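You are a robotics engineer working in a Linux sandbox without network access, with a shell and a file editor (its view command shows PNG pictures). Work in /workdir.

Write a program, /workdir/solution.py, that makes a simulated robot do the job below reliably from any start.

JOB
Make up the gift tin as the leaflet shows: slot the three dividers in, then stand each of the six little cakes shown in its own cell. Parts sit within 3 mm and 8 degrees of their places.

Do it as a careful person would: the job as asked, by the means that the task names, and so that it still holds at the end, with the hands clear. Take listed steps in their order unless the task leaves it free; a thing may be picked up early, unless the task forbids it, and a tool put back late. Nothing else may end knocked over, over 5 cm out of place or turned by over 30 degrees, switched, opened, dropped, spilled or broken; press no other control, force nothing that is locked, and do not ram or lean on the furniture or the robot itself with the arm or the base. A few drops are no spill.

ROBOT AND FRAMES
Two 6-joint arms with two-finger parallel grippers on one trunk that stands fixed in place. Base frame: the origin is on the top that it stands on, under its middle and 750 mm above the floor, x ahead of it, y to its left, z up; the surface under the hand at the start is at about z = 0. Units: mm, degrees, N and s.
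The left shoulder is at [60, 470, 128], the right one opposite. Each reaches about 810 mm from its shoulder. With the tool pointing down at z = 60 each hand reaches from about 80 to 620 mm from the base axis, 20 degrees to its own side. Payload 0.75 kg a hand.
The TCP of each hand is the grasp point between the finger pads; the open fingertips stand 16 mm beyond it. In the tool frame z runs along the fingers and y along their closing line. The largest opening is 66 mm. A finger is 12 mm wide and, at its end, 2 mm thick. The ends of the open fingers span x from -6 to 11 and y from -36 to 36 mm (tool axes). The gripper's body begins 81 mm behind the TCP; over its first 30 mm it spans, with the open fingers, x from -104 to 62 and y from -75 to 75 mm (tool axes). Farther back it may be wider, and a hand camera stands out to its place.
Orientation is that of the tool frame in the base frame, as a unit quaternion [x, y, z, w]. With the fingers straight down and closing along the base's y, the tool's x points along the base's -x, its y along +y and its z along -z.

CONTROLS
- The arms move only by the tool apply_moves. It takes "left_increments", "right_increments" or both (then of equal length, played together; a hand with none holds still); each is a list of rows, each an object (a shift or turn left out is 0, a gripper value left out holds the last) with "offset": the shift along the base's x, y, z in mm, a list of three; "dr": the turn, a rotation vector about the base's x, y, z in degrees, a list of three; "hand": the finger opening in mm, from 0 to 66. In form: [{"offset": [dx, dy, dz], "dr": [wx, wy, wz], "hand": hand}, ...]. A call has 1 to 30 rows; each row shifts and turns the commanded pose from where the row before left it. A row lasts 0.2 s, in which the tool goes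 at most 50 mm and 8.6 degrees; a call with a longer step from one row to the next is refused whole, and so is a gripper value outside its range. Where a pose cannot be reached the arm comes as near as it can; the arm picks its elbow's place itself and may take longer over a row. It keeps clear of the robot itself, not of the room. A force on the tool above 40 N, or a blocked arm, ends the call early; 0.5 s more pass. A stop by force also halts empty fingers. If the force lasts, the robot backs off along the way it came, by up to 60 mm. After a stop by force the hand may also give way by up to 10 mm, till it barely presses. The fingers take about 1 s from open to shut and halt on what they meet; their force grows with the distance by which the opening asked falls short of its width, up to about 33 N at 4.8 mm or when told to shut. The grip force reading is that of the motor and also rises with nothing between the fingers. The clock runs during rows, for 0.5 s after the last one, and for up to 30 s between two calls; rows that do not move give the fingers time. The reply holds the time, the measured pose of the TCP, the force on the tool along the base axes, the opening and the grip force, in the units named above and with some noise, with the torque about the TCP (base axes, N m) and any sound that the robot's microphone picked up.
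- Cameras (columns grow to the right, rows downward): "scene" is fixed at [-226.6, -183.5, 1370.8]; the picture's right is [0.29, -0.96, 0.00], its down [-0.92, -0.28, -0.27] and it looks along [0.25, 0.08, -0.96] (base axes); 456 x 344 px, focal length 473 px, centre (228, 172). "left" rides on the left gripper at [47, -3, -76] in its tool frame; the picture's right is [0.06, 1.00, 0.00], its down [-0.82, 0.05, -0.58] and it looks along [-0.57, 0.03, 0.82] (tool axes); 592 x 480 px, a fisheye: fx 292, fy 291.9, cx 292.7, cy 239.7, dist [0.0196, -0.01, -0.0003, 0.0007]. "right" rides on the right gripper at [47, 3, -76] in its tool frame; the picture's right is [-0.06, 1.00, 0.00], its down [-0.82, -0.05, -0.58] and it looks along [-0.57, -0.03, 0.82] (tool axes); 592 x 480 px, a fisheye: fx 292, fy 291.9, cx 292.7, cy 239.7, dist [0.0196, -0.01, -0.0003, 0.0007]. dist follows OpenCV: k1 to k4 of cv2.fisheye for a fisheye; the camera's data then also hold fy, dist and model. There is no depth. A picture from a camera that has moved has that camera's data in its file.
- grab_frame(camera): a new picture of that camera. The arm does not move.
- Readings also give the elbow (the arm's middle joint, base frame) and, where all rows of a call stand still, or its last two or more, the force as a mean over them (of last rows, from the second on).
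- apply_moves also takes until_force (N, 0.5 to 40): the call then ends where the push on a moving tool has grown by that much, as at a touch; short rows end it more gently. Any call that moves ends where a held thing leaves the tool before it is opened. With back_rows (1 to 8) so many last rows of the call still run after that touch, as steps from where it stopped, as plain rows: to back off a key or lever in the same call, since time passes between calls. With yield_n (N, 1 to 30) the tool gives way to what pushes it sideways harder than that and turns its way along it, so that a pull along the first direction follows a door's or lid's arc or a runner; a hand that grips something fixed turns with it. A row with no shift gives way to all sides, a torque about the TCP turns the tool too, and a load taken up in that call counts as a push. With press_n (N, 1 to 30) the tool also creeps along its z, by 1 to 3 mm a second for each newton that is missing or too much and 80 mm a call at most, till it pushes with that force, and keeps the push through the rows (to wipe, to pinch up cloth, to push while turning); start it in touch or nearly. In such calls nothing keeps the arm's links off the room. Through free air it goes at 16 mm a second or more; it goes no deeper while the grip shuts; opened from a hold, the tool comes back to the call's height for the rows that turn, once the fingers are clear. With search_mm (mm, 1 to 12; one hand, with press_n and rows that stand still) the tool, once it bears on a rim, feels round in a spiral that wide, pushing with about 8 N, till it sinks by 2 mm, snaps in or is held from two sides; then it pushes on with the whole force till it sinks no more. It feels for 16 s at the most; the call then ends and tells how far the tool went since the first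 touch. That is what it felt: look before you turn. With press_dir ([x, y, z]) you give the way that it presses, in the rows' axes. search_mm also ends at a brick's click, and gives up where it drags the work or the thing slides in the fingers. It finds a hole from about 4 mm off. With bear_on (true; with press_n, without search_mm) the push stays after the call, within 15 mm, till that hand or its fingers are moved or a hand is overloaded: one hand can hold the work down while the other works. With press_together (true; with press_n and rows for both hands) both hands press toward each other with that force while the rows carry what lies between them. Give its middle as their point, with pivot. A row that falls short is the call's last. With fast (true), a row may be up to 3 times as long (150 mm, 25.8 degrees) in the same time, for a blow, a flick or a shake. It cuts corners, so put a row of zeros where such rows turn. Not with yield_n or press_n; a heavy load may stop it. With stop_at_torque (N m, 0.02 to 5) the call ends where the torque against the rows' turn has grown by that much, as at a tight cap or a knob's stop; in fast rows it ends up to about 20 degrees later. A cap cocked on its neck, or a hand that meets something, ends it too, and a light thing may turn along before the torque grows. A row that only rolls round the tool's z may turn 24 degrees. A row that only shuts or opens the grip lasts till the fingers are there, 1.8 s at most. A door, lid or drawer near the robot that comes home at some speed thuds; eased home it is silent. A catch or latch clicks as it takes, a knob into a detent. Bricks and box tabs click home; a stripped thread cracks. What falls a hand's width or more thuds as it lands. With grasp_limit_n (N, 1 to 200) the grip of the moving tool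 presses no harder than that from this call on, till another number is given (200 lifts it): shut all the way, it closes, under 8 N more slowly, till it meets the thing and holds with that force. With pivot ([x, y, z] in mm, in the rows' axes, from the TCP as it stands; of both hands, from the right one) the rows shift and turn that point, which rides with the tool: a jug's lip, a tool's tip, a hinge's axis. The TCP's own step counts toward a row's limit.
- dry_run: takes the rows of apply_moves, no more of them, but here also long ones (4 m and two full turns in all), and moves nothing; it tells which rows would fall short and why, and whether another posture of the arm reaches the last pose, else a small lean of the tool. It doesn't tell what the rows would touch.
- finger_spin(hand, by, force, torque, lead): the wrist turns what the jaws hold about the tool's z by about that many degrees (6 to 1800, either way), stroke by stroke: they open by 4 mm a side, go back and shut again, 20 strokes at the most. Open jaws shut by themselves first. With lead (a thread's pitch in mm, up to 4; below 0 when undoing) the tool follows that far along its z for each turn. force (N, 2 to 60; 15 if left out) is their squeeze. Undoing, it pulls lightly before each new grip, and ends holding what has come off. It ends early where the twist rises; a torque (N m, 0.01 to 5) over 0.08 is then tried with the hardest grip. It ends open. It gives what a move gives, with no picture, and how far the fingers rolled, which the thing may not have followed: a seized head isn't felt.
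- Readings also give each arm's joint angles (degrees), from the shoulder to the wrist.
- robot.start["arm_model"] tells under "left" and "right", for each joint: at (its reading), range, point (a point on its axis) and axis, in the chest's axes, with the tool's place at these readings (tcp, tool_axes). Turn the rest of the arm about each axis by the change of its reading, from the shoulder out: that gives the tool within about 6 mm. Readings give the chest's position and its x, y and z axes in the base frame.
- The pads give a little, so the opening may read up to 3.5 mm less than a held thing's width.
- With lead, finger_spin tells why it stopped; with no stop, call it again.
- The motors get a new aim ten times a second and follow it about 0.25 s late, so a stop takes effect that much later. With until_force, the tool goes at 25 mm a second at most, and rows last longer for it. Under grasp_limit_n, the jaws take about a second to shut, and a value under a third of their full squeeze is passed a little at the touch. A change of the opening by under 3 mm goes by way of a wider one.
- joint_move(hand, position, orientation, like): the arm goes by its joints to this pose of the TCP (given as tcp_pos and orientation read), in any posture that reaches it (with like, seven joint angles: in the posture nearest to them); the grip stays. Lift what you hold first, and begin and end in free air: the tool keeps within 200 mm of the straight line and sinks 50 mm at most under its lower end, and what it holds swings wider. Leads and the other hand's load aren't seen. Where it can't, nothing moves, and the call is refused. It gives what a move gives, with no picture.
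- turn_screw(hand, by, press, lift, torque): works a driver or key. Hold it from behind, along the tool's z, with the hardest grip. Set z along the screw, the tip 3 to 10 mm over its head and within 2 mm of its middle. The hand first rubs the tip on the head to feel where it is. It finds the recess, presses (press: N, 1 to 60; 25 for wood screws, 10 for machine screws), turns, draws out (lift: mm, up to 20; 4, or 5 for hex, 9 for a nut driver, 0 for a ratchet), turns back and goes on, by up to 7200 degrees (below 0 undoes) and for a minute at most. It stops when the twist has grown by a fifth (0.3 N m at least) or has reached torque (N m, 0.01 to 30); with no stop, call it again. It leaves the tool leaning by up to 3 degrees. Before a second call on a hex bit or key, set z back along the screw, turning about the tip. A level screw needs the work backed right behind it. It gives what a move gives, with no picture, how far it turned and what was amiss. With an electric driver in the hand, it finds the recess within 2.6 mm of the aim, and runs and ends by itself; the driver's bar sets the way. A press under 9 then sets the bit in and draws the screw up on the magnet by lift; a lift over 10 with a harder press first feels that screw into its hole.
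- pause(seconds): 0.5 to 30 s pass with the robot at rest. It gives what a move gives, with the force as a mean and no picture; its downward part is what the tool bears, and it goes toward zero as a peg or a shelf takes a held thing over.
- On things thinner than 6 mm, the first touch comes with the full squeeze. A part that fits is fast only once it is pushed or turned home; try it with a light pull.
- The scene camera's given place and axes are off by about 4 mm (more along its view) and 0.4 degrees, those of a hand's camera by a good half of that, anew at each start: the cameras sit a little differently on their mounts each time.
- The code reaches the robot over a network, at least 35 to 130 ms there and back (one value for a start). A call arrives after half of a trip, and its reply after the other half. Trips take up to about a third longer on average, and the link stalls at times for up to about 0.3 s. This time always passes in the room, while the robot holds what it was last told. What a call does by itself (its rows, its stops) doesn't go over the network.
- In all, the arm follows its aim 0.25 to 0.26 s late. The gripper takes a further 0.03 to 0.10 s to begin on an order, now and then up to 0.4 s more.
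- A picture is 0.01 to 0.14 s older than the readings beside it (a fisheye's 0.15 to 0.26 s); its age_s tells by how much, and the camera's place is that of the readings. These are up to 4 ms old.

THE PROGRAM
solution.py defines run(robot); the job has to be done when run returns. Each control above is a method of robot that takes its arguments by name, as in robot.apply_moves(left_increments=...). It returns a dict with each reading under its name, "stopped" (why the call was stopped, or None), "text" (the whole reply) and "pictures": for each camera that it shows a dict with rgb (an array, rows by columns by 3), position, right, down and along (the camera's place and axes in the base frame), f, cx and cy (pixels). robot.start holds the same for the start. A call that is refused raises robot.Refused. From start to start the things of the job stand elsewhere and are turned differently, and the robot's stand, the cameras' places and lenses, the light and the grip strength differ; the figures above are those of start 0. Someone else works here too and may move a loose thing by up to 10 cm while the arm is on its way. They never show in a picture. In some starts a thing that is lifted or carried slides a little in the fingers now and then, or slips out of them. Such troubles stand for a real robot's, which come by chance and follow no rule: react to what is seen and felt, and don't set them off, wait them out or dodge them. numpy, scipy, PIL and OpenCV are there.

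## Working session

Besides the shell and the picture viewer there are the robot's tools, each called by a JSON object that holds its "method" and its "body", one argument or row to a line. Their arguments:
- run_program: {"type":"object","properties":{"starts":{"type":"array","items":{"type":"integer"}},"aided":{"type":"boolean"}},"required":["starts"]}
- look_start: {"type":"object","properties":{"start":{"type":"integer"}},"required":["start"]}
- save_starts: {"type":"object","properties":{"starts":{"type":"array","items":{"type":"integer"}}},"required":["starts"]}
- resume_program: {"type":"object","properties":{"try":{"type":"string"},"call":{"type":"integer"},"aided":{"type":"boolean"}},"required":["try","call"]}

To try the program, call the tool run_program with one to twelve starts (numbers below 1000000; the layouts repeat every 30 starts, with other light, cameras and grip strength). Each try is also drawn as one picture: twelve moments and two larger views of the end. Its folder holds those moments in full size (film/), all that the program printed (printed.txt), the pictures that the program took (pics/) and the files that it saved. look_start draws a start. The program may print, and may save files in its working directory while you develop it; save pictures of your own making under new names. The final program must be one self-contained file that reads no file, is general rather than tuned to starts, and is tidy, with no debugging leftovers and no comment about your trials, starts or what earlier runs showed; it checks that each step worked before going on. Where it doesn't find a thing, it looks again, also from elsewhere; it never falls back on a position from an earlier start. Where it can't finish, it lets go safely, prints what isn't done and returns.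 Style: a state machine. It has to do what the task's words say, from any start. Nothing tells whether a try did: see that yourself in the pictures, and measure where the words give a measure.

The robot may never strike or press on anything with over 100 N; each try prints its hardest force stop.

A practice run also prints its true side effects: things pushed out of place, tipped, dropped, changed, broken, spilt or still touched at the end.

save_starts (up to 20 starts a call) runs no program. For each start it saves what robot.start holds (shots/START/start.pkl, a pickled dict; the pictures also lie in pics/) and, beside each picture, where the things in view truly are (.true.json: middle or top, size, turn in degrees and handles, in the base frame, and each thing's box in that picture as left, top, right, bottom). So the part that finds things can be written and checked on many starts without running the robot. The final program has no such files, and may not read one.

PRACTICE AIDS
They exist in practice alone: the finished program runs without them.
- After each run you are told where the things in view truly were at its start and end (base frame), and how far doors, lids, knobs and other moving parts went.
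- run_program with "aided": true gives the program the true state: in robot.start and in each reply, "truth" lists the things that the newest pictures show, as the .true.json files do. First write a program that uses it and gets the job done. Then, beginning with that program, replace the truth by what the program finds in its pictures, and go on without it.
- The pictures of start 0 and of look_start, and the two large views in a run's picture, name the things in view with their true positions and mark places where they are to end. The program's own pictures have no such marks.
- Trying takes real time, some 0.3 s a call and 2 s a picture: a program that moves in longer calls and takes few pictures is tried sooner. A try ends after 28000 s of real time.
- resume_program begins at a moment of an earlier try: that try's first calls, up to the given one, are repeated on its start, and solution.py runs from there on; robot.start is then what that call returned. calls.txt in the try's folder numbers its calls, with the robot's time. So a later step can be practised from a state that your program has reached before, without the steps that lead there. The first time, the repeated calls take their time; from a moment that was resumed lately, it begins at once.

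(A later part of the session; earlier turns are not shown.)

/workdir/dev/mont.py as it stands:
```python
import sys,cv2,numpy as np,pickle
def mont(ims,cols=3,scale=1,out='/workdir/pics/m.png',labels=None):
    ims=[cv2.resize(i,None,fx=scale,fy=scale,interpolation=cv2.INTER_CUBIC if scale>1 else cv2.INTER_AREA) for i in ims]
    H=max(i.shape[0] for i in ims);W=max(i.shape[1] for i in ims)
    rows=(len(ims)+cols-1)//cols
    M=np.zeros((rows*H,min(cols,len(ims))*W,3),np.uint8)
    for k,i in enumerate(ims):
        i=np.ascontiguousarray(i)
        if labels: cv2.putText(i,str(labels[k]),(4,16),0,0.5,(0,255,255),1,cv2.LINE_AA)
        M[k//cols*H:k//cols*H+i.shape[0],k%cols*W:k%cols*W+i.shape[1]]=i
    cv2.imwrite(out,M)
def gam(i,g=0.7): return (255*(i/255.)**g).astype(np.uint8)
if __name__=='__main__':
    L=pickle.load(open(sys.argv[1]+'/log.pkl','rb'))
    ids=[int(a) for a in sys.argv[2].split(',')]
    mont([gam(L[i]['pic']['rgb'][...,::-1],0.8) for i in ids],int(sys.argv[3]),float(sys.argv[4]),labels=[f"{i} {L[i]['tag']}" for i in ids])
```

```bash
cd /workdir && cat src/30_arm.py src/40_things.py src/dev_fault.py src/dev_head.py src/dev_main.py dev/build.sh
```

```text
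# ---------------------------------------------------------------- the arms

OPEN = 66.0
STILL = {"offset": [0, 0, 0]}
TIP = np.array([3.1, 0.0, 16.0])  # middle between the fingertips, tool frame

# Corners of one finger in the tool frame; y counts from the face of its tip.
FINGER_BLADE = np.array([(8, 0, 16), (8, 2, 16), (-1.8, 0, 16), (-1.8, 2, 16),
                         (20, 6, -42), (20, 27, -42), (-23, 6, -42), (-23, 27, -42)])
FINGER_ROOT = np.array([(x, y, z) for x, z in ((28, -40), (34, -52), (-23, -42), (-31, -68), (10, -80))
                        for y in (6, 29)])
FINGER_LINES = [((8.7, 3.5, 12.4), (14.82, 16.82, -18.2), (1, 0.5, 1)),
                ((6, -0.1, 16), (0, -0.1, 16), (0, -1, 0)),
                ((-3.46, 0.33, 11.4), (-17.73, 4.32, -27.7), (0, -1, 0))]

# Finger rail, small camera, large camera and wrist.
HAND = [Solid(Pose(centre), half) for centre, half in (((0, 0, -96), (34, 75, 15)), ((47, 0, -86), (15, 16, 14)),
                                                       ((-75, 0, -121), (36, 25, 26)), ((0, 0, -170), (36, 36, 60)))]
FOREARM = Solid(Pose((0, 0, 150)), (32, 32, 175))
HAND_SKIN, FOREARM_SKIN = np.vstack([solid.skin(18) for solid in HAND]), FOREARM.skin(35)


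class Trouble(Exception):
    """A step did not work."""


class TinMoved(Trouble):
    pass


def on_finger(points, opening, side):
    return (np.asarray(points, float) + Y * opening / 2) * (1, side, 1)


@functools.cache
def finger_skin(opening):
    blade = np.linspace(FINGER_BLADE[:4], FINGER_BLADE[4:], 15)
    outside = (blade[:, 1] + blade[:, 3]) / 2
    finger = np.vstack([blade.reshape(-1, 3), outside, FINGER_ROOT])
    return np.vstack([on_finger(finger, opening, side) for side in (-1, 1)])


class Linkage:
    """Kinematics of one arm: waist, shoulder, elbow, forearm roll, wrist bend, wrist roll."""

    def __init__(self, model, chest):
        points = np.array(model["point"], float)
        self.sense = np.sign(model["axis"][0][2])
        self.shoulder = points[1] + chest
        upper_arm = points[3] - points[1]
        self.upper = np.linalg.norm(upper_arm)
        self.fore = np.linalg.norm(points[5] - points[3])
        self.hand = np.linalg.norm(model["tcp"] - points[5])
        outward = turn(Z * self.sense * model["at"][0])[:, 0]
        self.kink = np.degrees(np.arctan2(upper_arm @ outward, upper_arm[2])) - model["at"][1]
        self.limits = np.delete(np.array(model["range"], float), 2, 0) + (6, -6)
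        self.limits[2, 0] = self.kink + 17  # short of a stretched elbow
        self.limits[4, 0] = 14  # short of a straight wrist

    def chain(self, q):
        """Points on the six joints, their axes, and the tool's pose."""
        waist = turn(Z * self.sense * q[0])
        elbow = self.shoulder + waist @ turn(Y * (q[1] + self.kink))[:, 2] * self.upper
        forearm = waist @ turn(Y * (q[1] + q[2])) @ turn(Z * self.sense * q[3])
        wrist = elbow + forearm[:, 2] * self.fore
        tool = forearm @ turn(Y * q[4]) @ turn(Z * self.sense * q[5])
        points = np.array([self.shoulder, self.shoulder, elbow, wrist, wrist, wrist])
        axes = np.array([self.sense * Z, waist[:, 1], waist[:, 1], self.sense * forearm[:, 2], forearm[:, 1],
                         self.sense * tool[:, 2]])
        return points, axes, Pose(wrist + tool[:, 2] * self.hand, tool)

    def tool(self, q):
        return self.chain(q)[2]

    def jacobian(self, q):
        points, axes, tool = self.chain(q)
        return np.c_[np.radians(np.cross(axes, tool.p - points)), axes].T

    def droop(self, q):
        """How far the hand's weight pulls each joint off its command."""
        points, axes, tool = self.chain(q)
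        levers = (axes * np.cross(tool.to_world((-10, 0, -125)) - points, Z)).sum(1)
        return levers * (0, 0.0024, 0.0012, 0.01, 0.011, 0)

    def joints(self, pose):
        wrist = pose.p - self.hand * pose.R[:, 2] - self.shoulder
        span = np.linalg.norm(wrist)

        def corner(near, far):
            return np.degrees(np.arccos(np.clip((near ** 2 + span ** 2 - far ** 2) / (2 * near * span), -1, 1)))

        shoulder = angle_between(wrist, Z) - corner(self.upper, self.fore) - self.kink
        forearm = angle_between(wrist, Z) + corner(self.fore, self.upper)
        rest = (turn(Z * heading(wrist)) @ turn(Y * forearm)).T @ pose.R
        return np.array([self.sense * heading(wrist), shoulder, forearm - shoulder, self.sense * heading(rest[:, 2]),
                         angle_between(rest[:, 2], Z), self.sense * heading((-rest[2, 0], rest[2, 1]))])

    def margin(self, q):
        """Degrees left to the nearest joint limit."""
        return min((q - self.limits[:, 0]).min(), (self.limits[:, 1] - q).min())

    def stretch(self, q):
        """From 0 for a bent arm to 1 for a stretched one, which is hard to place finely."""
        return ramp(q[2] - self.kink, 60, 20) ** 2


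class Calibration:
    """Gaussian process over the joint angles for the true tool pose less the one that is read."""

    JOINT_OFFSET = np.array([1.5, 1.2, 1.5, 3.5, 3.5, 5.0]) ** 2
    JOINT_WAVE = 0.35 ** 2
    CONSTANT = np.array([7, 7, 1, 0.15, 0.15, 0.6]) ** 2
    REGIONAL = np.array([1.2, 1.2, 1.0, 0.2, 0.2, 0.2]) ** 2
    LOCAL = np.array([0.35, 0.35, 0.3, 0.08, 0.08, 0.08]) ** 2

    def __init__(self, linkage):
        self.linkage = linkage
        self.joints, self.jacobians = np.zeros((0, 6)), np.zeros((0, 6, 6))
        self.information, self.pulls = [], []
        self.weights, self.precision = np.zeros(0), np.zeros((0, 0))

    def kernel(self, q, jacobian, others, jacobians):
        apart = (others - q) ** 2
        by_joint = self.JOINT_OFFSET + self.JOINT_WAVE * np.exp(-apart / (2 * 45 ** 2))
        distance = apart @ np.array([1, 1, 0.4, 0.2, 0.2, 0.05])[:, None]
        direct = (self.CONSTANT + self.REGIONAL * np.exp(-distance / (2 * 20 ** 2))
                  + self.LOCAL * np.exp(-np.sqrt(distance) / 2))
        blocks = (jacobian * by_joint[:, None]) @ jacobians.transpose(0, 2, 1) + direct[:, None] * np.eye(6)
        return blocks.transpose(1, 0, 2).reshape(6, -1)

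    def error(self, q):
        return self.kernel(q, self.linkage.jacobian(q), self.joints, self.jacobians) @ self.weights

    def doubt(self, q):
        jacobian = self.linkage.jacobian(q)
        shared = self.kernel(q, jacobian, self.joints, self.jacobians)
        return (self.kernel(q, jacobian, q[None], jacobian[None]) - shared @ self.precision @ shared.T
                + np.diag(self.LOCAL))

    def learn(self, q, information, pull):
        self.joints = np.r_[self.joints, [q]]
        self.jacobians = np.r_[self.jacobians, [self.linkage.jacobian(q)]]
        self.information.append(information)
        self.pulls.append(pull)
        gram = np.vstack([self.kernel(*seen, self.joints, self.jacobians) for seen in zip(self.joints, self.jacobians)])
        gram += np.diag(np.tile(self.LOCAL / 6, len(self.joints)))
        information = linalg.block_diag(*self.information)
        solved = np.linalg.solve(np.eye(len(gram)) + information @ gram, np.c_[np.concatenate(self.pulls), information])
        self.weights, self.precision = solved[:, 0], solved[:, 1:]


class Lag:
    """Kalman filter for how far each joint rests behind its command: an offset, plus or minus friction."""

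    FRICTION = np.array([0.33, 0.63, 0.46, 0.11, 0.09, 0.28])

    def __init__(self):
        self.state = np.r_[np.zeros(6), self.FRICTION]
        self.covariance = spread(*np.ones(6), *self.FRICTION / 8)

    def expected(self, direction):
        return self.state[:6] + self.state[6:] * direction

    def learn(self, travel, lag, jacobian):
        drift = 0.015 + 0.015 * np.abs(travel).max()
        self.covariance += spread(*np.full(6, drift), *self.FRICTION * drift / 40)
        moved, strain = np.abs(travel) > 0.13, lag - self.state[:6]
        stuck = ~moved & (np.abs(strain) > self.state[6:] - 0.05)
        direction, telling = np.sign(np.where(moved, travel, strain)), moved | stuck
        rows = np.c_[np.eye(6), np.diag(direction)][telling]
        inverse = np.linalg.inv(jacobian)[telling]
        noise = 0.24 ** 2 * inverse @ inverse.T + 0.06 ** 2 * np.eye(len(rows))
        gain = self.covariance @ rows.T @ np.linalg.inv(rows @ self.covariance @ rows.T + noise)
        self.state += gain @ ((lag + 0.05 * stuck * direction)[telling] - rows @ self.state)
        self.state[6:] = np.clip(self.state[6:], 0.6 * self.FRICTION, 1.5 * self.FRICTION)
        self.covariance -= gain @ rows @ self.covariance


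class Arm:
    """One arm with its gripper and camera. Poses are true ones, not readings."""

    def __init__(self, robot, side, readings):
        self.robot, self.side, self.readings = robot, side, readings
        self.linkage = Linkage(robot.start["arm_model"][side], np.array(robot.start["chest position"]))
        self.calibration = Calibration(self.linkage)
        self.home = pointing_down(self.linkage.shoulder * (1, 0.93, 0) + (230, 0, 180))
        self.mount = self.reading.inverse() @ camera_pose(robot.start["pictures"][side])
        self.gain = None
        self.last_view = None
        self.held = self.grip = None  # the part in the fingers, and the tool's pose in that part's frame
        self.restart()

    def restart(self):
        self.lag = Lag()
        self.command = self.linkage.tool(self.joints + self.linkage.droop(self.joints))

    @property
    def joints(self):
        """The joint readings, sharpened by the less coarsely rounded reading of the tool."""
        q = np.delete(self.readings[self.side + "_joint angles"], 2)
        tool = Pose(self.readings[self.side + "_tcp_pos"],
                    Rotation.from_quat(self.readings[self.side + "_orientation"]).as_matrix())
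        jacobian = self.linkage.jacobian(q)
        miss = tool.step_from(self.linkage.tool(q))
        return q + np.linalg.solve(jacobian.T @ jacobian + 2 * np.eye(6), jacobian.T @ miss)

    @property
    def reading(self):
        return self.linkage.tool(self.joints)

    @property
    def opening(self):
        return max(self.readings[self.side + "_gripper_width"], 0)

    @property
    def pose(self):
        return self.pose_at(self.joints)

    @property
    def load(self):
        """The pose of the held part."""
        return self.pose @ self.grip.inverse()

    def pose_at(self, q):
        return self.linkage.tool(q).nudged(self.calibration.error(q))

    def solve(self, pose):
        """Joint readings at which the tool truly has this pose."""
        q = self.linkage.joints(pose)
        for _ in range(2):
            q = self.linkage.joints(pose.nudged(-self.calibration.error(q)))
        return q

    def forearm(self, q):
        elbow, wrist = self.linkage.chain(q)[0][2:4]
        return facing(elbow, wrist - elbow)

    def solids(self):
        fingers = [Solid(Pose((0, 0, z)), (x, self.opening / 2 + y, half))
                   for z, half, x, y in ((6, 10, 11, 10), (-17, 13, 18, 22), (-56, 26, 34, 30))]
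        tool = self.pose
        return [solid.carried_by(tool) for solid in fingers + HAND] + [FOREARM.carried_by(self.forearm(self.joints))]

    def send(self, rows, **options):
        reply = self.robot.apply_moves(**{self.side + "_increments": rows}, **options)
        self.readings.update(reply)
        if reply["stopped"] or "out of reach" in reply["text"]:
            self.restart()
            raise Trouble(f"the {self.side} arm stopped: {reply['stopped'] or 'it can go no farther'}")

    def rows_to(self, q, direction):
        """Rows that command each joint ahead of a posture by its lag when it goes in this direction."""
        target = self.linkage.tool(q + self.linkage.droop(q) + self.lag.expected(direction))
        step, self.command = target.step_from(self.command), target
        count = int(max(np.linalg.norm(step[:3]) / 48, np.linalg.norm(step[3:]) / 8.4)) + 1
        return [{"offset": (step[:3] / count).tolist(), "dr": (step[3:] / count).tolist()}] * count

    def follow(self, path, touching=False):
        """Go through joint postures, one a row. At the end the joints are eased, or they would creep on."""
        path = np.array([self.joints, *path])
        rows, direction = [], np.zeros(6)
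        for k, q in enumerate(path[1:], 1):
            travel = path[min(k + 2, len(path) - 1)] - path[max(k - 3, 0)]
            direction = np.where(np.abs(travel) > 0.04, np.sign(travel), direction)
            rows += self.rows_to(q, direction)
        pulled_to = self.linkage.joints(self.command)
        rows += [STILL, STILL] + self.rows_to(path[-1], 0)
        for start in range(0, len(rows), 30):
            self.send(rows[start:start + 30])
        q = self.joints
        if not touching and np.abs(q - path[-1]).max() < 4:
            travel = np.ptp(path, axis=0) * direction if len(path) > 5 else q - path[0]
            self.lag.learn(travel, pulled_to - self.linkage.droop(q) - q, self.linkage.jacobian(q))

    def line(self, goal, pace=10.0, touching=False):
        """Straight move at so many mm a row."""
        start = self.pose
        step = goal.step_from(start)
        count = int(max(np.linalg.norm(step[:3]), 3 * np.linalg.norm(step[3:])) / pace) + 1
        path = [self.solve(start.nudged(step * (k + 1) / count)) for k in range(count)]
        if min(map(self.linkage.margin, path)) < min(-5, self.linkage.margin(self.joints) - 1):
            raise Trouble(f"out of the {self.side} arm's reach")
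        self.follow(path, touching)

    def settle(self, goal, tolerance=0.8, pace=10.0):
        """Go to a pose, and again as long as the sticking joints leave the tool beside it."""
        for _ in range(8):
            self.line(goal, pace)
            if np.linalg.norm(goal.step_from(self.pose) * (1, 1, 0.5, 0.5, 0.5, 1)) < tolerance:
                return
            tolerance *= 1.1

    def set_fingers(self, opening, force=200):
        self.send([{"hand": float(min(opening, OPEN))}, STILL], grasp_limit_n=force)

    def photograph(self):
        view = View(self.robot.grab_frame(camera=self.side)["pictures"][self.side], self.gain)
        view.camera = self.pose @ self.mount
        self.last_view = view
        return view

    def mask_gripper(self, view):
        rows, columns = np.indices(view.usable.shape)
        view.usable[np.hypot(columns - view.centre[0], rows - view.centre[1]) > 1.02 * view.focal[0]] = 0
        view.usable[-40:] = 0
        for part, side in itertools.product((FINGER_BLADE, FINGER_ROOT), (-1, 1)):
            corners = view.pixels(self.mount.to_local(on_finger(part, self.opening, side)))
            outline = cv2.convexHull(corners.round().astype(np.int32))
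            cv2.fillConvexPoly(view.usable, outline, 0)
            cv2.polylines(view.usable, [outline], True, 0, 7)

    def find_mount(self, view):
        """Learn from the fingers' outline how the camera sits on the gripper."""
        lines = [(on_finger(start, self.opening, side), on_finger(end, self.opening, side), on_finger(out, 0, side))
                 for start, end, out in FINGER_LINES for side in (-1, 1)]
        edges = [straight_edges(lines, finger_edge, 1.5)]
        match = match_edges([Sighting(view, lambda eye: edges, lambda x: self.mount.nudged(x).inverse())],
                            spread(2, 2, 3, 0.15, 0.15, 0.15), (20, 10, 5, 3))
        if match.share > 0.6:
            self.mount = self.mount.nudged(match.x)
        return match.share > 0.6


# ---------------------------------------------------------------- the things

BOARD_HALF, BOARD_TOP = (130.0, 320.0), 8.0
TIN_RIM_HALF, TIN_FOOT_HALF, TIN_INNER_HALF = (62.1, 91.6), (60.8, 90.3), (58.9, 88.4)
TIN_FLOOR, TIN_RIM = 13.0, 36.0  # heights over the table
CELL = 59.0


def rectangle(half, height, test, spacing, facing=1, **options):
    a, b = half
    lines = [((side * a, 4 - b, height), (side * a, b - 4, height), facing * side * X) for side in (-1, 1)]
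    lines += [((4 - a, side * b, height), (a - 4, side * b, height), facing * side * Y) for side in (-1, 1)]
    return straight_edges(lines, test, spacing, **options)


def faces(edge, eye):
    """How squarely the eye sees the wall at each point of a level edge; below 0 it is behind it."""
    sight = eye - edge.points
    return (sight * edge.outward).sum(1) / np.maximum(sight[:, 2], 1)


BOARD_EDGES = (rectangle(np.subtract(BOARD_HALF, 0.5), BOARD_TOP, board_top_edge, 8),
               rectangle(np.add(BOARD_HALF, 0.4), 0, board_foot_edge, 8))
TIN_EDGES = (rectangle(TIN_RIM_HALF, TIN_RIM - 0.15, tin_outer_edge, 3, gap=2),
             rectangle(TIN_FOOT_HALF, BOARD_TOP, tin_outer_edge, 3),
             rectangle(TIN_INNER_HALF, TIN_RIM, tin_inner_edge, 3, -1, gap=2),
             rectangle(TIN_INNER_HALF, TIN_FLOOR, tin_inner_edge, 3, -1))


def board_outline(eye):
    top, foot = BOARD_EDGES
    return [top.where(faces(top, eye) < 0), foot.where(faces(foot, eye) > 0)]


def tin_outline(eye):
    """A wall seen at a grazing angle mirrors what lies beside it, and then only its rim shows."""
    def off_guides(edge):
        x, y = np.abs(edge.points[:, :2].T)
        return (x > 8) & (np.abs(y - CELL / 2) > 8)

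    rim, foot, lip, floor = TIN_EDGES
    edges = [foot.where(faces(foot, eye) > 0.3), rim.where(faces(rim, eye) < 0.12),
             lip.where((faces(lip, eye) < 0.25) & off_guides(lip)),
             floor.where((faces(floor, eye) > 0.25) & off_guides(floor))]
    return edges if angle_between(eye - Z * TIN_RIM, Z) < 72 else edges[:1]


def ring(radius, height, count=24):
    angles = np.linspace(0, 2 * np.pi, count, endpoint=False)
    return np.c_[radius * np.cos(angles), radius * np.sin(angles), np.full(count, height)]


def stand_outline(eye):
    """The two upright sides of the round foot of the camera's stand."""
    aside = np.degrees(np.arccos(min(STAND_RADIUS / math.hypot(*eye[:2]), 1)))
    sides = [turn(Z * (heading(eye) + angle))[:, 0] for angle in (-aside, aside)]
    return [straight_edges([(side * STAND_RADIUS + Z * 8, side * STAND_RADIUS + Z * 36, side) for side in sides], stand_edge, 2)]


STAND_RADIUS = 50.0
STAND = [Solid(Pose(), (radius, radius, height), True) for radius, height in ((STAND_RADIUS, 40), (32, 103))]
STAND.append(Solid(Pose(), (36, 36, 58)))
STAND.append(Solid(Pose((-105, 0, 390), turn(Y * -20)), (22, 22, 320), True))
ARM_BASE = [Solid(Pose(), (110, 110, 6), True), Solid(Pose(), (68, 68, 190), True), Solid(Pose(X * -125), (80, 60, 60))]
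# The table, a shelf above it, and walls that may stand right beside the arms' bases.
ROOM = ([Solid(Pose(Z * z), (1500, 1500, 100)) for z in (-100, 660)]
        + [Solid(Pose(Y * y), (1500, 100, 1500)) for y in (-690, 690)])
BOARD = Solid(Pose(), (*BOARD_HALF, BOARD_TOP))
TIN_BASE = Solid(Pose(), (*TIN_FOOT_HALF, TIN_FLOOR - 1))
TIN_WALLS = ([Solid(Pose(X * x), (1.8, TIN_RIM_HALF[1], TIN_RIM)) for x in (-60.7, 60.7)]
             + [Solid(Pose(Y * y), (TIN_RIM_HALF[0], 1.8, TIN_RIM)) for y in (-90.2, 90.2)]
             + [Solid(Pose((x, y, 0)), (3, 5, TIN_RIM)) for x in (-56, 56) for y in (-CELL / 2, CELL / 2)]
             + [Solid(Pose(Y * y), (5, 3, TIN_RIM)) for y in (-85.5, 85.5)])

# Places in the tin, in the leaflet's order: the long divider, the short ones, the far row, the near row.
LONG_SLOT = Pose(Z * 25, turn(Z * 90))
SHORT_SLOTS = [Pose((0, y, 25)) for y in (-CELL / 2, CELL / 2)]
CELLS = [Pose((x, y, 28)) for x in (CELL / 2, -CELL / 2) for y in (CELL, 0, -CELL)]

SHEET = Pose(Z * 6.3, turn(Y * -60))  # the leaflet's face, from the middle of its foot: x up the sheet, y to the left
SHEET_HALF = 210.0
SHEET_EDGES = straight_edges([(Y * -SHEET_HALF, Y * SHEET_HALF, -X)]
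                             + [(side * SHEET_HALF, side * SHEET_HALF + X * 120, side) for side in (-Y, Y)], paper_edge, 4)
PANEL, PANEL_SCALE = SHEET @ Pose((64.2, -126, 0)), 0.75  # its picture of the tin from above
LEAFLET = [Solid(SHEET @ Pose((145, 0, -50.5)), (155, 225, 50)), Solid(Pose(X * 290), (100, 1500, 1000))]


_set_down = Job.set_down
_dropped = set()
def _faulty_set_down(s):
    arm = s.plan.arm
    if s.plan.in_tin and s.part.name not in _dropped:
        _dropped.add(s.part.name)
        rng = np.random.default_rng(int(abs(arm.pose.p[0] * 1000)))
        off = np.r_[rng.uniform(-38, 38, 2), 0]; way = turn(Z * rng.uniform(0, 360))[:, 0] * rng.uniform(0, 22)
        arm.line(arm.pose.shifted(off - 3 * way), 20)
        trace('INJECT', s.part.name, off, way)
        row = {'offset': way.tolist()}
        try: arm.send([row, row, dict(row, hand=44), row], grasp_limit_n=200)
        except Trouble: pass
        arm.restart()
        arm.line(arm.pose.shifted(Z * 10))
        arm.set_fingers(0, 4)
        raise Trouble('injected drop')
    return _set_down(s)
Job.set_down = _faulty_set_down
import pickle as _pickle, time as _time, traceback as _tb
np.set_printoptions(precision=2, suppress=True, linewidth=260)
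_DEV = dict(calls=[], views={}, out=None, robot=None, truth={}, now={}, pics=0, snaps=[])
cv2.setNumThreads(1)
def _fmt(x):
    if isinstance(x, (float, np.floating)): return '%.2f' % x
    if isinstance(x, Pose): return '<%.1f %.1f %.1f y%.1f t%.1f>' % (*x.p, heading(x.R[:, 0]), x.tilt)
    if isinstance(x, np.ndarray): return '[' + ' '.join(('%.1f' if x.dtype.kind == 'f' else '%d') % v for v in x.ravel()) + ']'
    return str(x)
def trace(*a):
    n = _DEV['robot'].n if _DEV['robot'] else 0
    line = '[%d p%d] ' % (n, _DEV['pics']) + ' '.join(map(_fmt, a))
    if _DEV['out']: _DEV['out'].write(line + '\n'); _DEV['out'].flush()
_vinit = View.__init__
def _view_init(s, picture, gain=None):
    _vinit(s, picture, gain); s.index = picture.get('index')
    _keep(s)
def _keep(v):
    if v.index is not None: _DEV['views'][v.index] = (v.camera.p, v.camera.R, np.packbits(v.usable), v.gain)
View.__init__ = _view_init
_look = Scene.look
def _scene_look(s, *arms):
    views = _look(s, *arms)
    pr = lambda p: p and (p.p, p.R)
    for arm, v in zip(arms, views):
        _keep(v)
        _DEV['snaps'].append((v.index, dict(board=pr(s.board), tin=pr(s.tin), leaflet=pr(s.leaflet), stand=pr(s.stand), tool=pr(v.camera @ arm.mount.inverse()), opening=arm.opening,
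                                            held=arm.held and arm.held.name, grip=pr(arm.grip), parts=[(pr(p.pose), p.placed) for p in s.dividers + s.cakes],
                                            screens=[(pr(x.pose), x.half, x.round) for x in v.screens])))
    return views
Scene.look = _scene_look
class _Rec:
    def __init__(s, robot):
        s._r = robot; s.start = {k: v for k, v in robot.start.items() if k != 'truth'}; s.Refused = robot.Refused; s.n = 0
        _DEV['calls'].append(('start', {}, s._slim(robot.start)))
    def _slim(s, r):
        r = dict(r)
        if r.get('pictures'): r['pictures'] = {c: {k: v for k, v in p.items() if k != 'rgb'} for c, p in r['pictures'].items()}
        return r
    def __getattr__(s, name):
        if name.startswith('_'): raise AttributeError(name)
        def f(**k):
            s.n += 1
            try:
                r = getattr(s._r, name)(**k)
            except s.Refused as e:
                _DEV['calls'].append((name, k, str(e))); trace('REFUSED', e); raise
            if name == 'grab_frame':
                _DEV['pics'] += 1; r['pictures'][k['camera']]['index'] = _DEV['pics']
            _DEV['calls'].append((name, k, s._slim(r)))
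            extra = [l for l in r.get('text', '').split('\n') if not l.startswith(('left_', 'right_', 'time_s', 'chest', 'taken')) and 'joints allow' not in l and l.strip()]
            if extra: trace('TEXT', ' | '.join(extra)[:500])
            for t in r.get('truth') or []:
                if 'size' in t and name == 'grab_frame':
                    key = (t['name'], tuple(t['centre']), t['yaw'], t['tilt'])
                    if key not in _DEV['truth']:
                        _DEV['truth'][key] = 1; trace('   TRUE', t['name'], np.array(t['centre'], int), int(t['yaw']), t['tilt'])
            return {k: v for k, v in r.items() if k != 'truth'}
        return f
def _dev_run(robot, body, save=True):
    _DEV['out'] = _DEV['out'] or open('trace.txt', 'w'); rec = _DEV['robot'] = _Rec(robot)
    for t in robot.start.get('truth') or []:
        if 'size' in t: _DEV['truth'][(t['name'], tuple(t['centre']), t['yaw'], t['tilt'])] = 1
    trace({k: v for k, v in __import__('os').environ.items() if 'THREADS' in k})
    t0, c0 = _time.time(), _time.process_time()
    try:
        body(rec)
    except Exception:
        trace(_tb.format_exc()); print(_tb.format_exc()[-900:])
    finally:
        trace('real', _time.time() - t0, 'cpu', _time.process_time() - c0, 'MB', __import__('resource').getrusage(0).ru_maxrss // 1024)
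        views = _DEV['views']
        if save: _pickle.dump((_DEV['calls'], views), open('calls.pkl', 'wb')); _pickle.dump(dict(_DEV['snaps']), open('snaps.pkl', 'wb'))
_run = run
def run(robot): _dev_run(robot, _run)
cd /workdir; cat src/[1-9]*.py src/dev_head.py $1 src/dev_main.py > solution.py; python -c "import solution"
```

```bash
cd /workdir && cat dev/lib.py dev/story.py dev/ed.py dev/report.py; ls; ls runs* | tail -20
```

```text
import glob,pickle,sys,json,time
sys.path.insert(0,'/workdir/dev')
from mont import mont,gam
for _f in sorted(glob.glob('/workdir/src/[1-9]*.py'))+['/workdir/src/dev_head.py']:
    exec(compile(open(_f).read(),_f,'exec'))
def shot(n): return pickle.load(open(f'/workdir/shots/{n}/start.pkl','rb'))
def shot_truth(n):
    T={}
    for f in glob.glob(f'/workdir/shots/{n}/pics/*.true.json'):
        d=json.load(open(f))
        for t in (d if isinstance(d,list) else d['things']):
            if 'size' in t: T[t['name']+(str(round(t['centre'][1])) if 'short' in t['name'] else '')]=t
    return T
def bgr(v,g=0.8): return gam(np.clip(v.rgb[...,::-1],0,255),g).copy()
def draw(im,px,col=(0,0,255),s=1,r=0):
    for p in np.asarray(px).reshape(-1,2):
        cv2.circle(im,tuple(np.round(((p+.5)*s-.5)*16).astype(int).tolist()),int(16*max(r,.6)),col,-1,cv2.LINE_AA,4)
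def poly(im,px,col=(0,0,255),s=1,closed=True):
    cv2.polylines(im,[np.round(((np.asarray(px).reshape(-1,2)+.5)*s-.5)*16).astype(np.int32)],closed,col,1,cv2.LINE_AA,4)
def up(im,s): return cv2.resize(im,None,fx=s,fy=s,interpolation=cv2.INTER_CUBIC)
def load_run(name):
    run=glob.glob('/workdir/runs/'+name)[0]
    calls,views=pickle.load(open(run+'/calls.pkl','rb'))
    files=[f for f in sorted(glob.glob(run+'/pics/*.png'),key=lambda f:int(f.split('/')[-1].split('_')[0])) if not f.split('/')[-1].startswith('000')]
    grabs=[(i,c) for i,c in enumerate(calls) if c[0]=='grab_frame']
    V={}
    for k,((i,c),f) in enumerate(zip(grabs,files),1):
        cam=c[1]['camera']
        assert f.endswith(cam+'.png'),(f,cam)
        if k in views: V[k]=(f,c,i,cam,views[k])
    class L(dict):
        def __missing__(s,k):
            f,c,i,cam,(p,R,us,gain)=V[k]
            pic=dict(c[2]['pictures'][cam]);pic['rgb']=cv2.imread(f)[...,::-1];pic['index']=None
            v=View(pic,gain);v.gain=gain;v.rgb=(pic['rgb']*gain).astype(np.float32);v.smooth=cv2.GaussianBlur(v.rgb,(0,0),.8);v.camera=Pose(p,R);v.index=k;v.side=cam;v.call=i;v.truth=c[2].get('truth')
            v.usable=np.unpackbits(us)[:v.usable.size].reshape(v.usable.shape)
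            s[k]=v;return v
    return calls,L()
class _FakeRobot:
    def __init__(s): s.start=shot(0)
def scene_at(name,V,k):
    """Scene as known right after picture k."""
    sn=pickle.load(open(glob.glob('/workdir/runs/'+name)[0]+'/snaps.pkl','rb'))[k]
    P=lambda p:p and Pose(*p)
    sc=Scene(_FakeRobot())
    sc.board,sc.tin,sc.leaflet,sc.stand=[P(sn[a]) for a in('board','tin','leaflet','stand')]
    for part,(p,pl) in zip(sc.dividers+sc.cakes,sn['parts']): part.pose,part.placed=P(p),pl
    V[k].screens=[Solid(P(p),h,r) for p,h,r in sn['screens']]
    sc.tool,sc.grip,sc.opening,sc.held=P(sn['tool']),P(sn['grip']),sn['opening'],sn['held']
    sc.by={p.name:p for p in sc.dividers+sc.cakes}
    return sc
def tagged(name,tag):
    import re
    for l in open(glob.glob('/workdir/runs/'+name)[0]+'/trace.txt'):
        m=re.match(r'\[\d+ p(\d+)\] +(?:%s) (\w+ \w+)'%tag,l)
        if m: yield int(m[1]),m[2]
def cake_crop(v,pose,shape=None,mm=28,px=160,g=.8):
    c=v.project(pose.p).astype(int);d=math.dist(v.camera.p,pose.p);h=int(mm*292/d);s=px/h
    im=up(cv2.copyMakeBorder(bgr(v,g),200,200,200,200,cv2.BORDER_CONSTANT)[c[1]-h+200:c[1]+h+200,c[0]-h+200:c[0]+h+200],s)
    for P in ((shape,CUP) if shape is not None else ()):
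        poly(im,cv2.convexHull((v.project(pose.to_world(P))-c+h).astype(np.float32)),s=s)
    return im
def truth_upto(calls,i):
    T={}
    for c in calls[:i+1]:
        if isinstance(c[2],dict):
            for t in c[2].get('truth') or []:
                if 'size' in t: T[t['name']]=t
    return T
def replay(name):
    """Re-run all looks of a run with the present code; yields (scene, arms, views, calls, call index)."""
    run=glob.glob('/workdir/runs/'+name)[0]
    calls,_=pickle.load(open(run+'/calls.pkl','rb'));S=pickle.load(open(run+'/snaps.pkl','rb'))
    files=[f for f in sorted(glob.glob(run+'/pics/*.png'),key=lambda f:int(f.split('/')[-1].split('_')[0])) if not f.split('/')[-1].startswith('000')]
    grabs=[i for i,c in enumerate(calls) if c[0]=='grab_frame']
    class R:
        start=calls[0][2];k=0
        def grab_frame(s,camera):
            r=calls[grabs[s.k]][2];pic=dict(r['pictures'][camera]);pic['rgb']=cv2.imread(files[s.k])[...,::-1];s.k+=1;pic['index']=s.k
            return dict(pictures={camera:pic})
    rob=R();sc=Scene(rob);P=lambda p:p and Pose(*p);sc.by={p.name:p for p in sc.dividers+sc.cakes}
    side=lambda k:calls[grabs[k-1]][1]['camera']
    while rob.k<len(grabs):
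        k=rob.k+1;i=grabs[k-1]
        last=[c for c in calls[:i] if c[0]!='grab_frame' and isinstance(c[2],dict)][-1]
        sc.arms[0].readings.update(last[2])
        if side(k)=='scene':
            v=sc.overview()
            if not sc.board: sc.find_board(v);sc.find_tin(v)
            continue
        arm=sc.arms[side(k)=='right']
        if k not in S:
            if k<=2: arm.find_mount(arm.photograph());continue
            rob.k+=1;continue
        arms=[arm]+[sc.other(arm)]*(k<len(grabs) and grabs[k]==i+1 and side(k+1)==sc.other(arm).side)
        sn=S[k];sc.leaflet,sc.stand=P(sn['leaflet']),P(sn['stand'])
        for part,(p,pl) in zip(sc.dividers+sc.cakes,sn['parts']): part.pose,part.placed=P(p),pl
        views=sc.look(*arms)
        if arm.gain is None: arm.gain=views[0].gain
        sc.grip=P(sn['grip']);sc.old_tin=P(sn['tin'])
        _DEV['views'].clear()
        yield sc,arms,views,calls,i
def state_at(name,call):
    """Scene and arms as they were after that call (calibration replayed)."""
    calls,_=pickle.load(open(glob.glob('/workdir/runs/'+name)[0]+'/calls.pkl','rb'))
    last=max(i for i,c in enumerate(calls[:call+1]) if c[0]=='grab_frame')
    for sc,arms,views,calls,i in replay(name):
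        if i+len(arms)-1>=last: break
    sc.arms[0].readings.update([c for c in calls[:call+1] if c[0]!='grab_frame' and isinstance(c[2],dict)][-1][2])
    for c,cell in zip(('pink fondant','chocolate truffle','green macaron','lemon fondant','raspberry dome','coconut ball'),CELLS): sc.by[c].place=cell
    return sc
def why_room(arm,q,opening,solids):
    t=arm.pose_at(q);P=dict(tips=t.to_world(finger_skin(opening)),hand=t.to_world(HAND_SKIN),fore=arm.forearm(q).to_world(FOREARM_SKIN))
    if arm.held: P['load']=t.to_world(arm.grip.to_local(arm.held.points))
    d,k,s=min(((s.distance(p).min()-dict(hand=4,fore=15).get(k,0),k,s) for k,p in P.items() for s in solids),key=first)
    return '%.0f %s %s %s'%(d,k,_fmt(s.pose.p),tuple(np.round(s.half).astype(int).tolist()))
ORDER=('pink fondant','chocolate truffle','green macaron','lemon fondant','raspberry dome','coconut ball')
def true_scene(n,dividers_in=True):
    class R: start=shot(n)
    sc=Scene(R());T=shot_truth(n);sc.by={p.name:p for p in sc.cakes}
    P=lambda t,z=None,dy=0:Pose((*t['centre'][:2],t['centre'][2] if z is None else z),turn(Z*(t['yaw']+dy)))
    sc.board=P(T['blue pastry board'],0,90);sc.tin=P(T['gift tin'],0,90)
    sc.leaflet=P(T['gift tin leaflet'],0,90)@Pose(X*-96)
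    for c in sc.cakes:
        t=T.get(c.name) or T.get(c.name+' cake')
        if t: c.pose=P(t,16+8*(t['foot_top_z'][0]>4),90);c.true_tilt=t['tilt']
    for c,cell in zip(ORDER,CELLS): sc.by[c].place=cell
    for k,d in enumerate(sc.dividers):
        d.pose=sc.tin@Pose((0,165+50*k,21))
        if dividers_in:
            sc.clips[d]=Solid(d.pose.shifted(-Z*21),(d.length/2,7,18));d.pose=sc.tin@d.place;d.placed=True
    for a in sc.arms: set_arm(a,a.solve(a.home))
    return sc
def set_arm(a,q):
    t=a.linkage.tool(q);a.readings.update({a.side+'_joint angles':np.insert(q,2,0),a.side+'_tcp_pos':t.p,a.side+'_orientation':Rotation.from_matrix(t.R).as_quat()})
import sys,re,glob
run=glob.glob('/workdir/runs/'+sys.argv[1])[0];a,b=int(sys.argv[2]),int(sys.argv[3]);pat=sys.argv[4] if len(sys.argv)>4 else ''
part=''
for l in open(run+'/trace.txt'):
    m=re.match(r'\[(\d+) p\d+\] +(.*)',l)
    if not m: continue
    s=re.match(r'STATE \w+ (.*)',m[2])
    if s: part=s[1]
    if a<=int(m[1])<=b and (re.match('INJECT|TROUBLE|PLAN|GRIP|TRUE|SEATED|STATE (DRAG|GIVE)|TIN'+('|'+pat if pat else ''),m[2]) or re.match('(locate|track) '+part,m[2])): print(re.sub(r' +',' ',l.strip())[:190])
import glob
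def sub(f,a,b):
    f=glob.glob(f'/workdir/src/{f}*')[0]
    s=open(f).read(); assert s.count(a)==1,(f,a,s.count(a)); open(f,'w').write(s.replace(a,b))
"""Summary of runs: troubles and end errors from the traces' TRUE lines (aided runs)."""
import sys,glob,re,pickle,math,numpy as np
def truth_upto(calls):
    T={}
    for c in calls:
        if isinstance(c[2],dict):
            for t in c[2].get('truth') or []:
                if 'size' in t: T[t['name']]=t
    return T
names=['pink fondant cake','chocolate truffle','green macaron','lemon fondant cake','raspberry dome','coconut ball']
cells=[(x,y) for x in(29.5,-29.5) for y in(59,0,-59)]
for pat in sys.argv[1:]:
  for run in sorted(glob.glob('/workdir/runs/'+pat+'*'),key=lambda r:(r.split('_start')[0],int(r.split('start')[-1]))):
    tr=open(run+'/trace.txt').read()
    out=run.split('/')[-1]+' picks %d'%tr.count('STATE PICK')+' '+tr.strip().split('\n')[-1]
    try:
        calls,_=pickle.load(open(run+'/calls.pkl','rb'));T=truth_upto(calls);T0=truth_upto(calls[:12])
        tin=T['gift tin'];a=math.radians(tin['yaw']+90);R=np.array([[math.cos(a),-math.sin(a)],[math.sin(a),math.cos(a)]])
        out+=' tin %+d %+d %+d°'%(*(np.subtract(tin['centre'],T0['gift tin']['centre'])[:2]),tin['yaw']+90)+' err '+' '.join('%.1f'%math.dist(T[n]['centre'][:2],tin['centre'][:2]+R@c)+('/t%d'%T[n]['tilt'] if T[n]['tilt'] else '') for n,c in zip(names,cells))
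    except Exception as e: pass
    print(out)
    for l in tr.split('\n'):
        if 'TROUBLE' in l or 'Error' in l: print('    ',l[:150])
dev
pics
runs
shots
solution.py
src
start0
tab.py
tab.txt
028_start13
028_start3
028_start6
028_start7
028_start8
028_start9
029_start12
030_start12
031_start15
031_start16
031_start17
031_start18
031_start19
031_start21
031_start22
031_start23
032_start22
032_start24
032_start25
032_start26
```

```bash
cd /workdir && grep -h TROUBLE runs/0[12]*/trace.txt runs/03[01]*/trace.txt | sed 's/^\[[^]]*\] //' | sed 's/[0-9.]\+/N/g' | sort | uniq -c | sort -rn | head -30; python dev/story.py 032_start26 170 520 | cut -c1-150 | head -70
```

```text
     23 TROUBLE the right arm stopped: stopped in row N (right hand): the held thing left the tool; the commanded pose is now the measured one
     21 TROUBLE the tin is not in sight
     20 TROUBLE there is no way to take the pink fondant
     17 TROUBLE no free way for the right arm
     15 TROUBLE the pink fondant is nowhere to be seen
     14 TROUBLE the pink fondant is not seen in the fingers
     11 TROUBLE the raspberry dome could not be lined up
     10 TROUBLE the long divider is nowhere to be seen
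      9 TROUBLE the pink fondant is no longer where it was
      8 TROUBLE the pink fondant did not come along
      6 TROUBLE the tin is not where it was
      6 TROUBLE the right arm stopped: stopped in row N (right hand): the arm was blocked (upper arm on something outside); the commanded pose is now the measured one
      5 TROUBLE the short divider caught on the tin
      5 TROUBLE the coconut ball could not be lined up
      4 TROUBLE the coconut ball is no longer where it was
      2 TROUBLE the left arm stopped: stopped in row N (left hand): the held thing left the tool; the commanded pose is now the measured one
      2 TROUBLE the green macaron is no longer where it was
      2 TROUBLE out of the right arm's reach
      1 TROUBLE the short divider is nowhere to be seen
      1 TROUBLE the right arm stopped: stopped in row N (right hand): the force on the tool passed its limit at N N (the readings are from after the stop); the commanded pose is now the measured one
      1 TROUBLE the right arm stopped: it can go no farther
      1 TROUBLE the raspberry dome did not come along
      1 TROUBLE the long divider could not be lined up
      1 TROUBLE the long divider caught on the tin
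      1 TROUBLE the lemon fondant is no longer where it was
      1 TROUBLE the fingers missed the short divider
      1 TROUBLE the fingers missed the pink fondant
      1 TROUBLE the coconut ball did not come along
[170 p53] GRIP 29.40 7.70 [-0.1 -0.2 -0.5 -0.0 -0.1 0.2]
[173 p53] INJECT pink fondant [-15.3 -27.4 0.0] [2.7 -10.2 0.0]
[176 p53] TROUBLE injected drop
[179 p54] TRUE pink fondant cake [368 6 28] -91 101
[179 p54] track pink fondant <355.9 -22.0 78.3 y-179.5 t0.4> [-0.2 -0.4 0.0 -0.0 -0.0 -0.1] 0.05
[183 p55] locate pink fondant <356.0 -21.6 25.0 y-179.5 t0.4> -> <365.1 8.4 31.2 y178.5 t105.9> 1.32
[187 p56] locate pink fondant <365.1 8.4 31.2 y178.5 t105.9> -> <366.0 4.8 28.3 y179.2 t96.6> 1.38
[189 p57] locate pink fondant <366.0 4.8 28.3 y179.2 t96.6> -> <364.6 4.8 29.7 y179.6 t102.8> 1.38
[189 p57] PLAN right <361.2 4.8 42.4 y179.6 t165.0> 48 <316.7 -326.0 37.1 y-150.0 t165.0> <319.6 -324.3 24.4 y-150.0 t102.8>
[196 p58] track pink fondant <365.1 5.0 28.7 y179.6 t102.8> [0.5 0.2 -1.0 0.0 0.0 0.0] 1.32
[198 p58] GRIP 28.10 2.80 [0.7 0.7 -0.1 -0.0 -0.3 -0.0]
[201 p59] TRUE long divider [341 -39 25] 90 0
[201 p59] TRUE short divider [341 -69 25] 0 0
[201 p59] TRUE short divider [304 -350 67] -151 4
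[201 p59] TRUE pink fondant cake [319 -325 71] -56 95
[201 p59] TRUE gift tin [341 -39 22] -90 0
[201 p59] track pink fondant <320.8 -326.5 72.7 y-155.9 t101.7> [1.1 -0.2 0.3 1.4 0.8 -0.3] 1.14
[207 p59] SEATED [-0.9 -1.4 -0.0 -0.1 -0.1 0.1] 48.30
[212 p60] TRUE short divider [310 -363 9] -150 90
[212 p60] TRUE pink fondant cake [317 -322 24] -54 102
[212 p60] locate pink fondant <319.6 -324.3 24.4 y-150.0 t102.8> -> <317.3 -323.7 24.2 y-138.0 t97.2> 1.31
[214 p61] locate pink fondant <317.3 -323.7 24.2 y-138.0 t97.2> -> <316.4 -323.8 24.7 y-140.7 t98.7> 1.30
[214 p61] PLAN right <319.6 -321.1 34.3 y-140.7 t155.0> 48 <307.2 -328.8 33.3 y-30.0 t125.0> <299.6 -324.4 27.5 y150.0 t18.7>
[218 p62] track pink fondant <317.0 -322.4 23.7 y-140.7 t98.7> [0.7 1.4 -1.0 0.0 0.0 0.0] 1.32
[222 p62] GRIP 23.50 1.60 [0.2 0.3 -0.9 -0.0 0.1 0.0]
[225 p63] TRUE pink fondant cake [302 -322 68] 61 22
[225 p63] track pink fondant <297.8 -325.0 68.4 y148.6 t18.5> [-1.3 -1.7 -0.0 -0.0 0.0 0.1] 0.99
[230 p63] SEATED [0.7 -0.1 -0.2 -0.2 -0.0 0.0] 40.92
[235 p64] TRUE pink fondant cake [310 -329 24] 62 0
[235 p64] locate pink fondant <299.6 -324.4 27.5 y150.0 t18.7> -> <308.9 -330.9 23.8 y-4.4 t0.0> 1.31
[237 p65] locate pink fondant <308.9 -330.9 23.8 y-4.4 t0.0> -> <309.7 -330.0 24.2 y-28.0 t0.0> 1.32
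[237 p65] PLAN right <312.5 -331.4 32.2 y152.0 t180.0> 48 <365.6 18.3 36.0 y0.3 t180.0> <368.7 18.3 28.0 y-179.7 t0.0>
[241 p66] track pink fondant <310.5 -328.8 23.6 y-28.5 t0.0> [0.8 1.2 -0.5 0.0 0.0 -0.5] 1.26
[243 p66] GRIP 24.00 1.60 [-0.1 0.4 -1.1 -0.0 0.0 0.1]
[246 p67] TRUE pink fondant cake [368 23 67] -83 4
[246 p67] track pink fondant <366.3 19.4 67.3 y-177.8 t1.1> [-0.2 -2.4 -0.3 -0.0 -0.0 1.8] 1.84
[253 p68] TRUE pink fondant cake [371 23 32] -85 5
[253 p68] track pink fondant <368.8 18.4 32.9 y180.0 t0.0> [-0.2 -0.8 -0.1 0.0 -0.0 -0.3] 1.71
[258 p69] TRUE pink fondant cake [370 23 28] -84 0
[258 p69] track pink fondant <367.6 17.6 28.0 y-178.4 t0.2> [-0.6 -0.4 1.1 0.0 0.0 1.4] 1.52
[258 p69] SEATED [-1.4 -1.7 0.0 -0.2 0.1 1.4] 2.19
[261 p70] TRUE pink fondant cake [371 25 28] -86 0
[261 p70] track pink fondant <369.1 20.3 28.0 y-178.3 t0.1> [0.3 0.2 0.2 0.0 -0.0 1.5] 1.52
[261 p70] SEATED [0.2 1.1 -0.0 0.1 0.0 1.4] 1.08
[268 p71] TRUE long divider [341 -36 25] 90 0
[268 p71] TRUE short divider [342 -66 25] 0 0
[268 p71] TRUE pink fondant cake [372 27 28] -85 0
[268 p71] TRUE gift tin [342 -36 22] -90 0
[268 p71] locate pink fondant <368.9 19.2 28.0 y-179.7 t0.0> -> <370.3 25.5 27.9 y5.4 t0.0> 1.47
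[268 p71] PLAN left <370.3 25.5 36.3 y80.4 t165.0> 35 <370.0 21.4 36.4 y75.1 t165.0> <370.0 21.4 28.0 y0.1 t0.0>
[273 p72] track pink fondant <370.6 25.2 27.7 y2.3 t0.0> [0.3 -0.3 -0.2 0.0 0.0 -3.1] 1.34
[277 p72] GRIP 29.10 7.00 [-0.7 0.8 -1.4 0.2 0.2 -0.1]
[280 p73] TRUE long divider [342 -37 25] 90 0
[280 p73] TRUE pink fondant cake [371 25 68] -87 0
[280 p73] track pink fondant <369.6 22.2 66.3 y2.6 t0.2> [-0.5 -2.6 -1.4 0.0 -0.0 2.3] 2.50
[284 p74] TRUE pink fondant cake [372 25 37] -90 0
[284 p74] track pink fondant <369.6 20.1 34.2 y1.3 t0.1> [-0.6 -1.3 -1.1 0.0 0.0 1.2] 2.55
[288 p75] TRUE pink fondant cake [374 27 37] -91 0
[288 p75] track pink fondant <370.7 21.6 33.5 y1.4 t0.2> [-0.4 -0.8 -0.8 -0.0 -0.0 1.2] 2.41
[293 p76] TRUE pink fondant cake [374 26 30] -92 0
[293 p76] track pink fondant <370.8 22.8 27.9 y1.5 t0.0> [0.5 1.3 1.5 0.0 -0.0 1.4] 2.33
[293 p76] SEATED [0.3 1.3 -0.1 0.0 0.0 1.4] 1.34
[297 p77] TRUE pink fondant cake [372 26 29] -93 0
[297 p77] track pink fondant <370.8 22.4 27.8 y0.9 t0.2> [0.7 0.6 1.1 0.0 -0.0 0.7] 2.24
[297 p77] SEATED [0.4 0.6 -0.2 0.2 0.2 0.9] 0.71
[302 p78] TRUE pink fondant cake [372 26 28] -94 0
[302 p78] locate pink fondant <370.4 21.8 28.0 y0.1 t0.0> -> <370.4 25.8 28.0 y-0.9 t0.0> 1.47
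[302 p78] PLAN left <373.5 25.8 36.0 y179.1 t180.0> 35 <373.8 22.3 36.0 y180.0 t180.0> <370.7 22.3 28.0 y-0.0 t0.0>
[306 p79] track pink fondant <371.1 25.1 27.8 y-2.1 t0.0> [0.6 -0.7 -0.1 0.0 0.0 -1.2] 1.37
[308 p79] GRIP 24.10 2.90 [-0.2 0.4 0.4 -0.0 0.1 -0.0]
```

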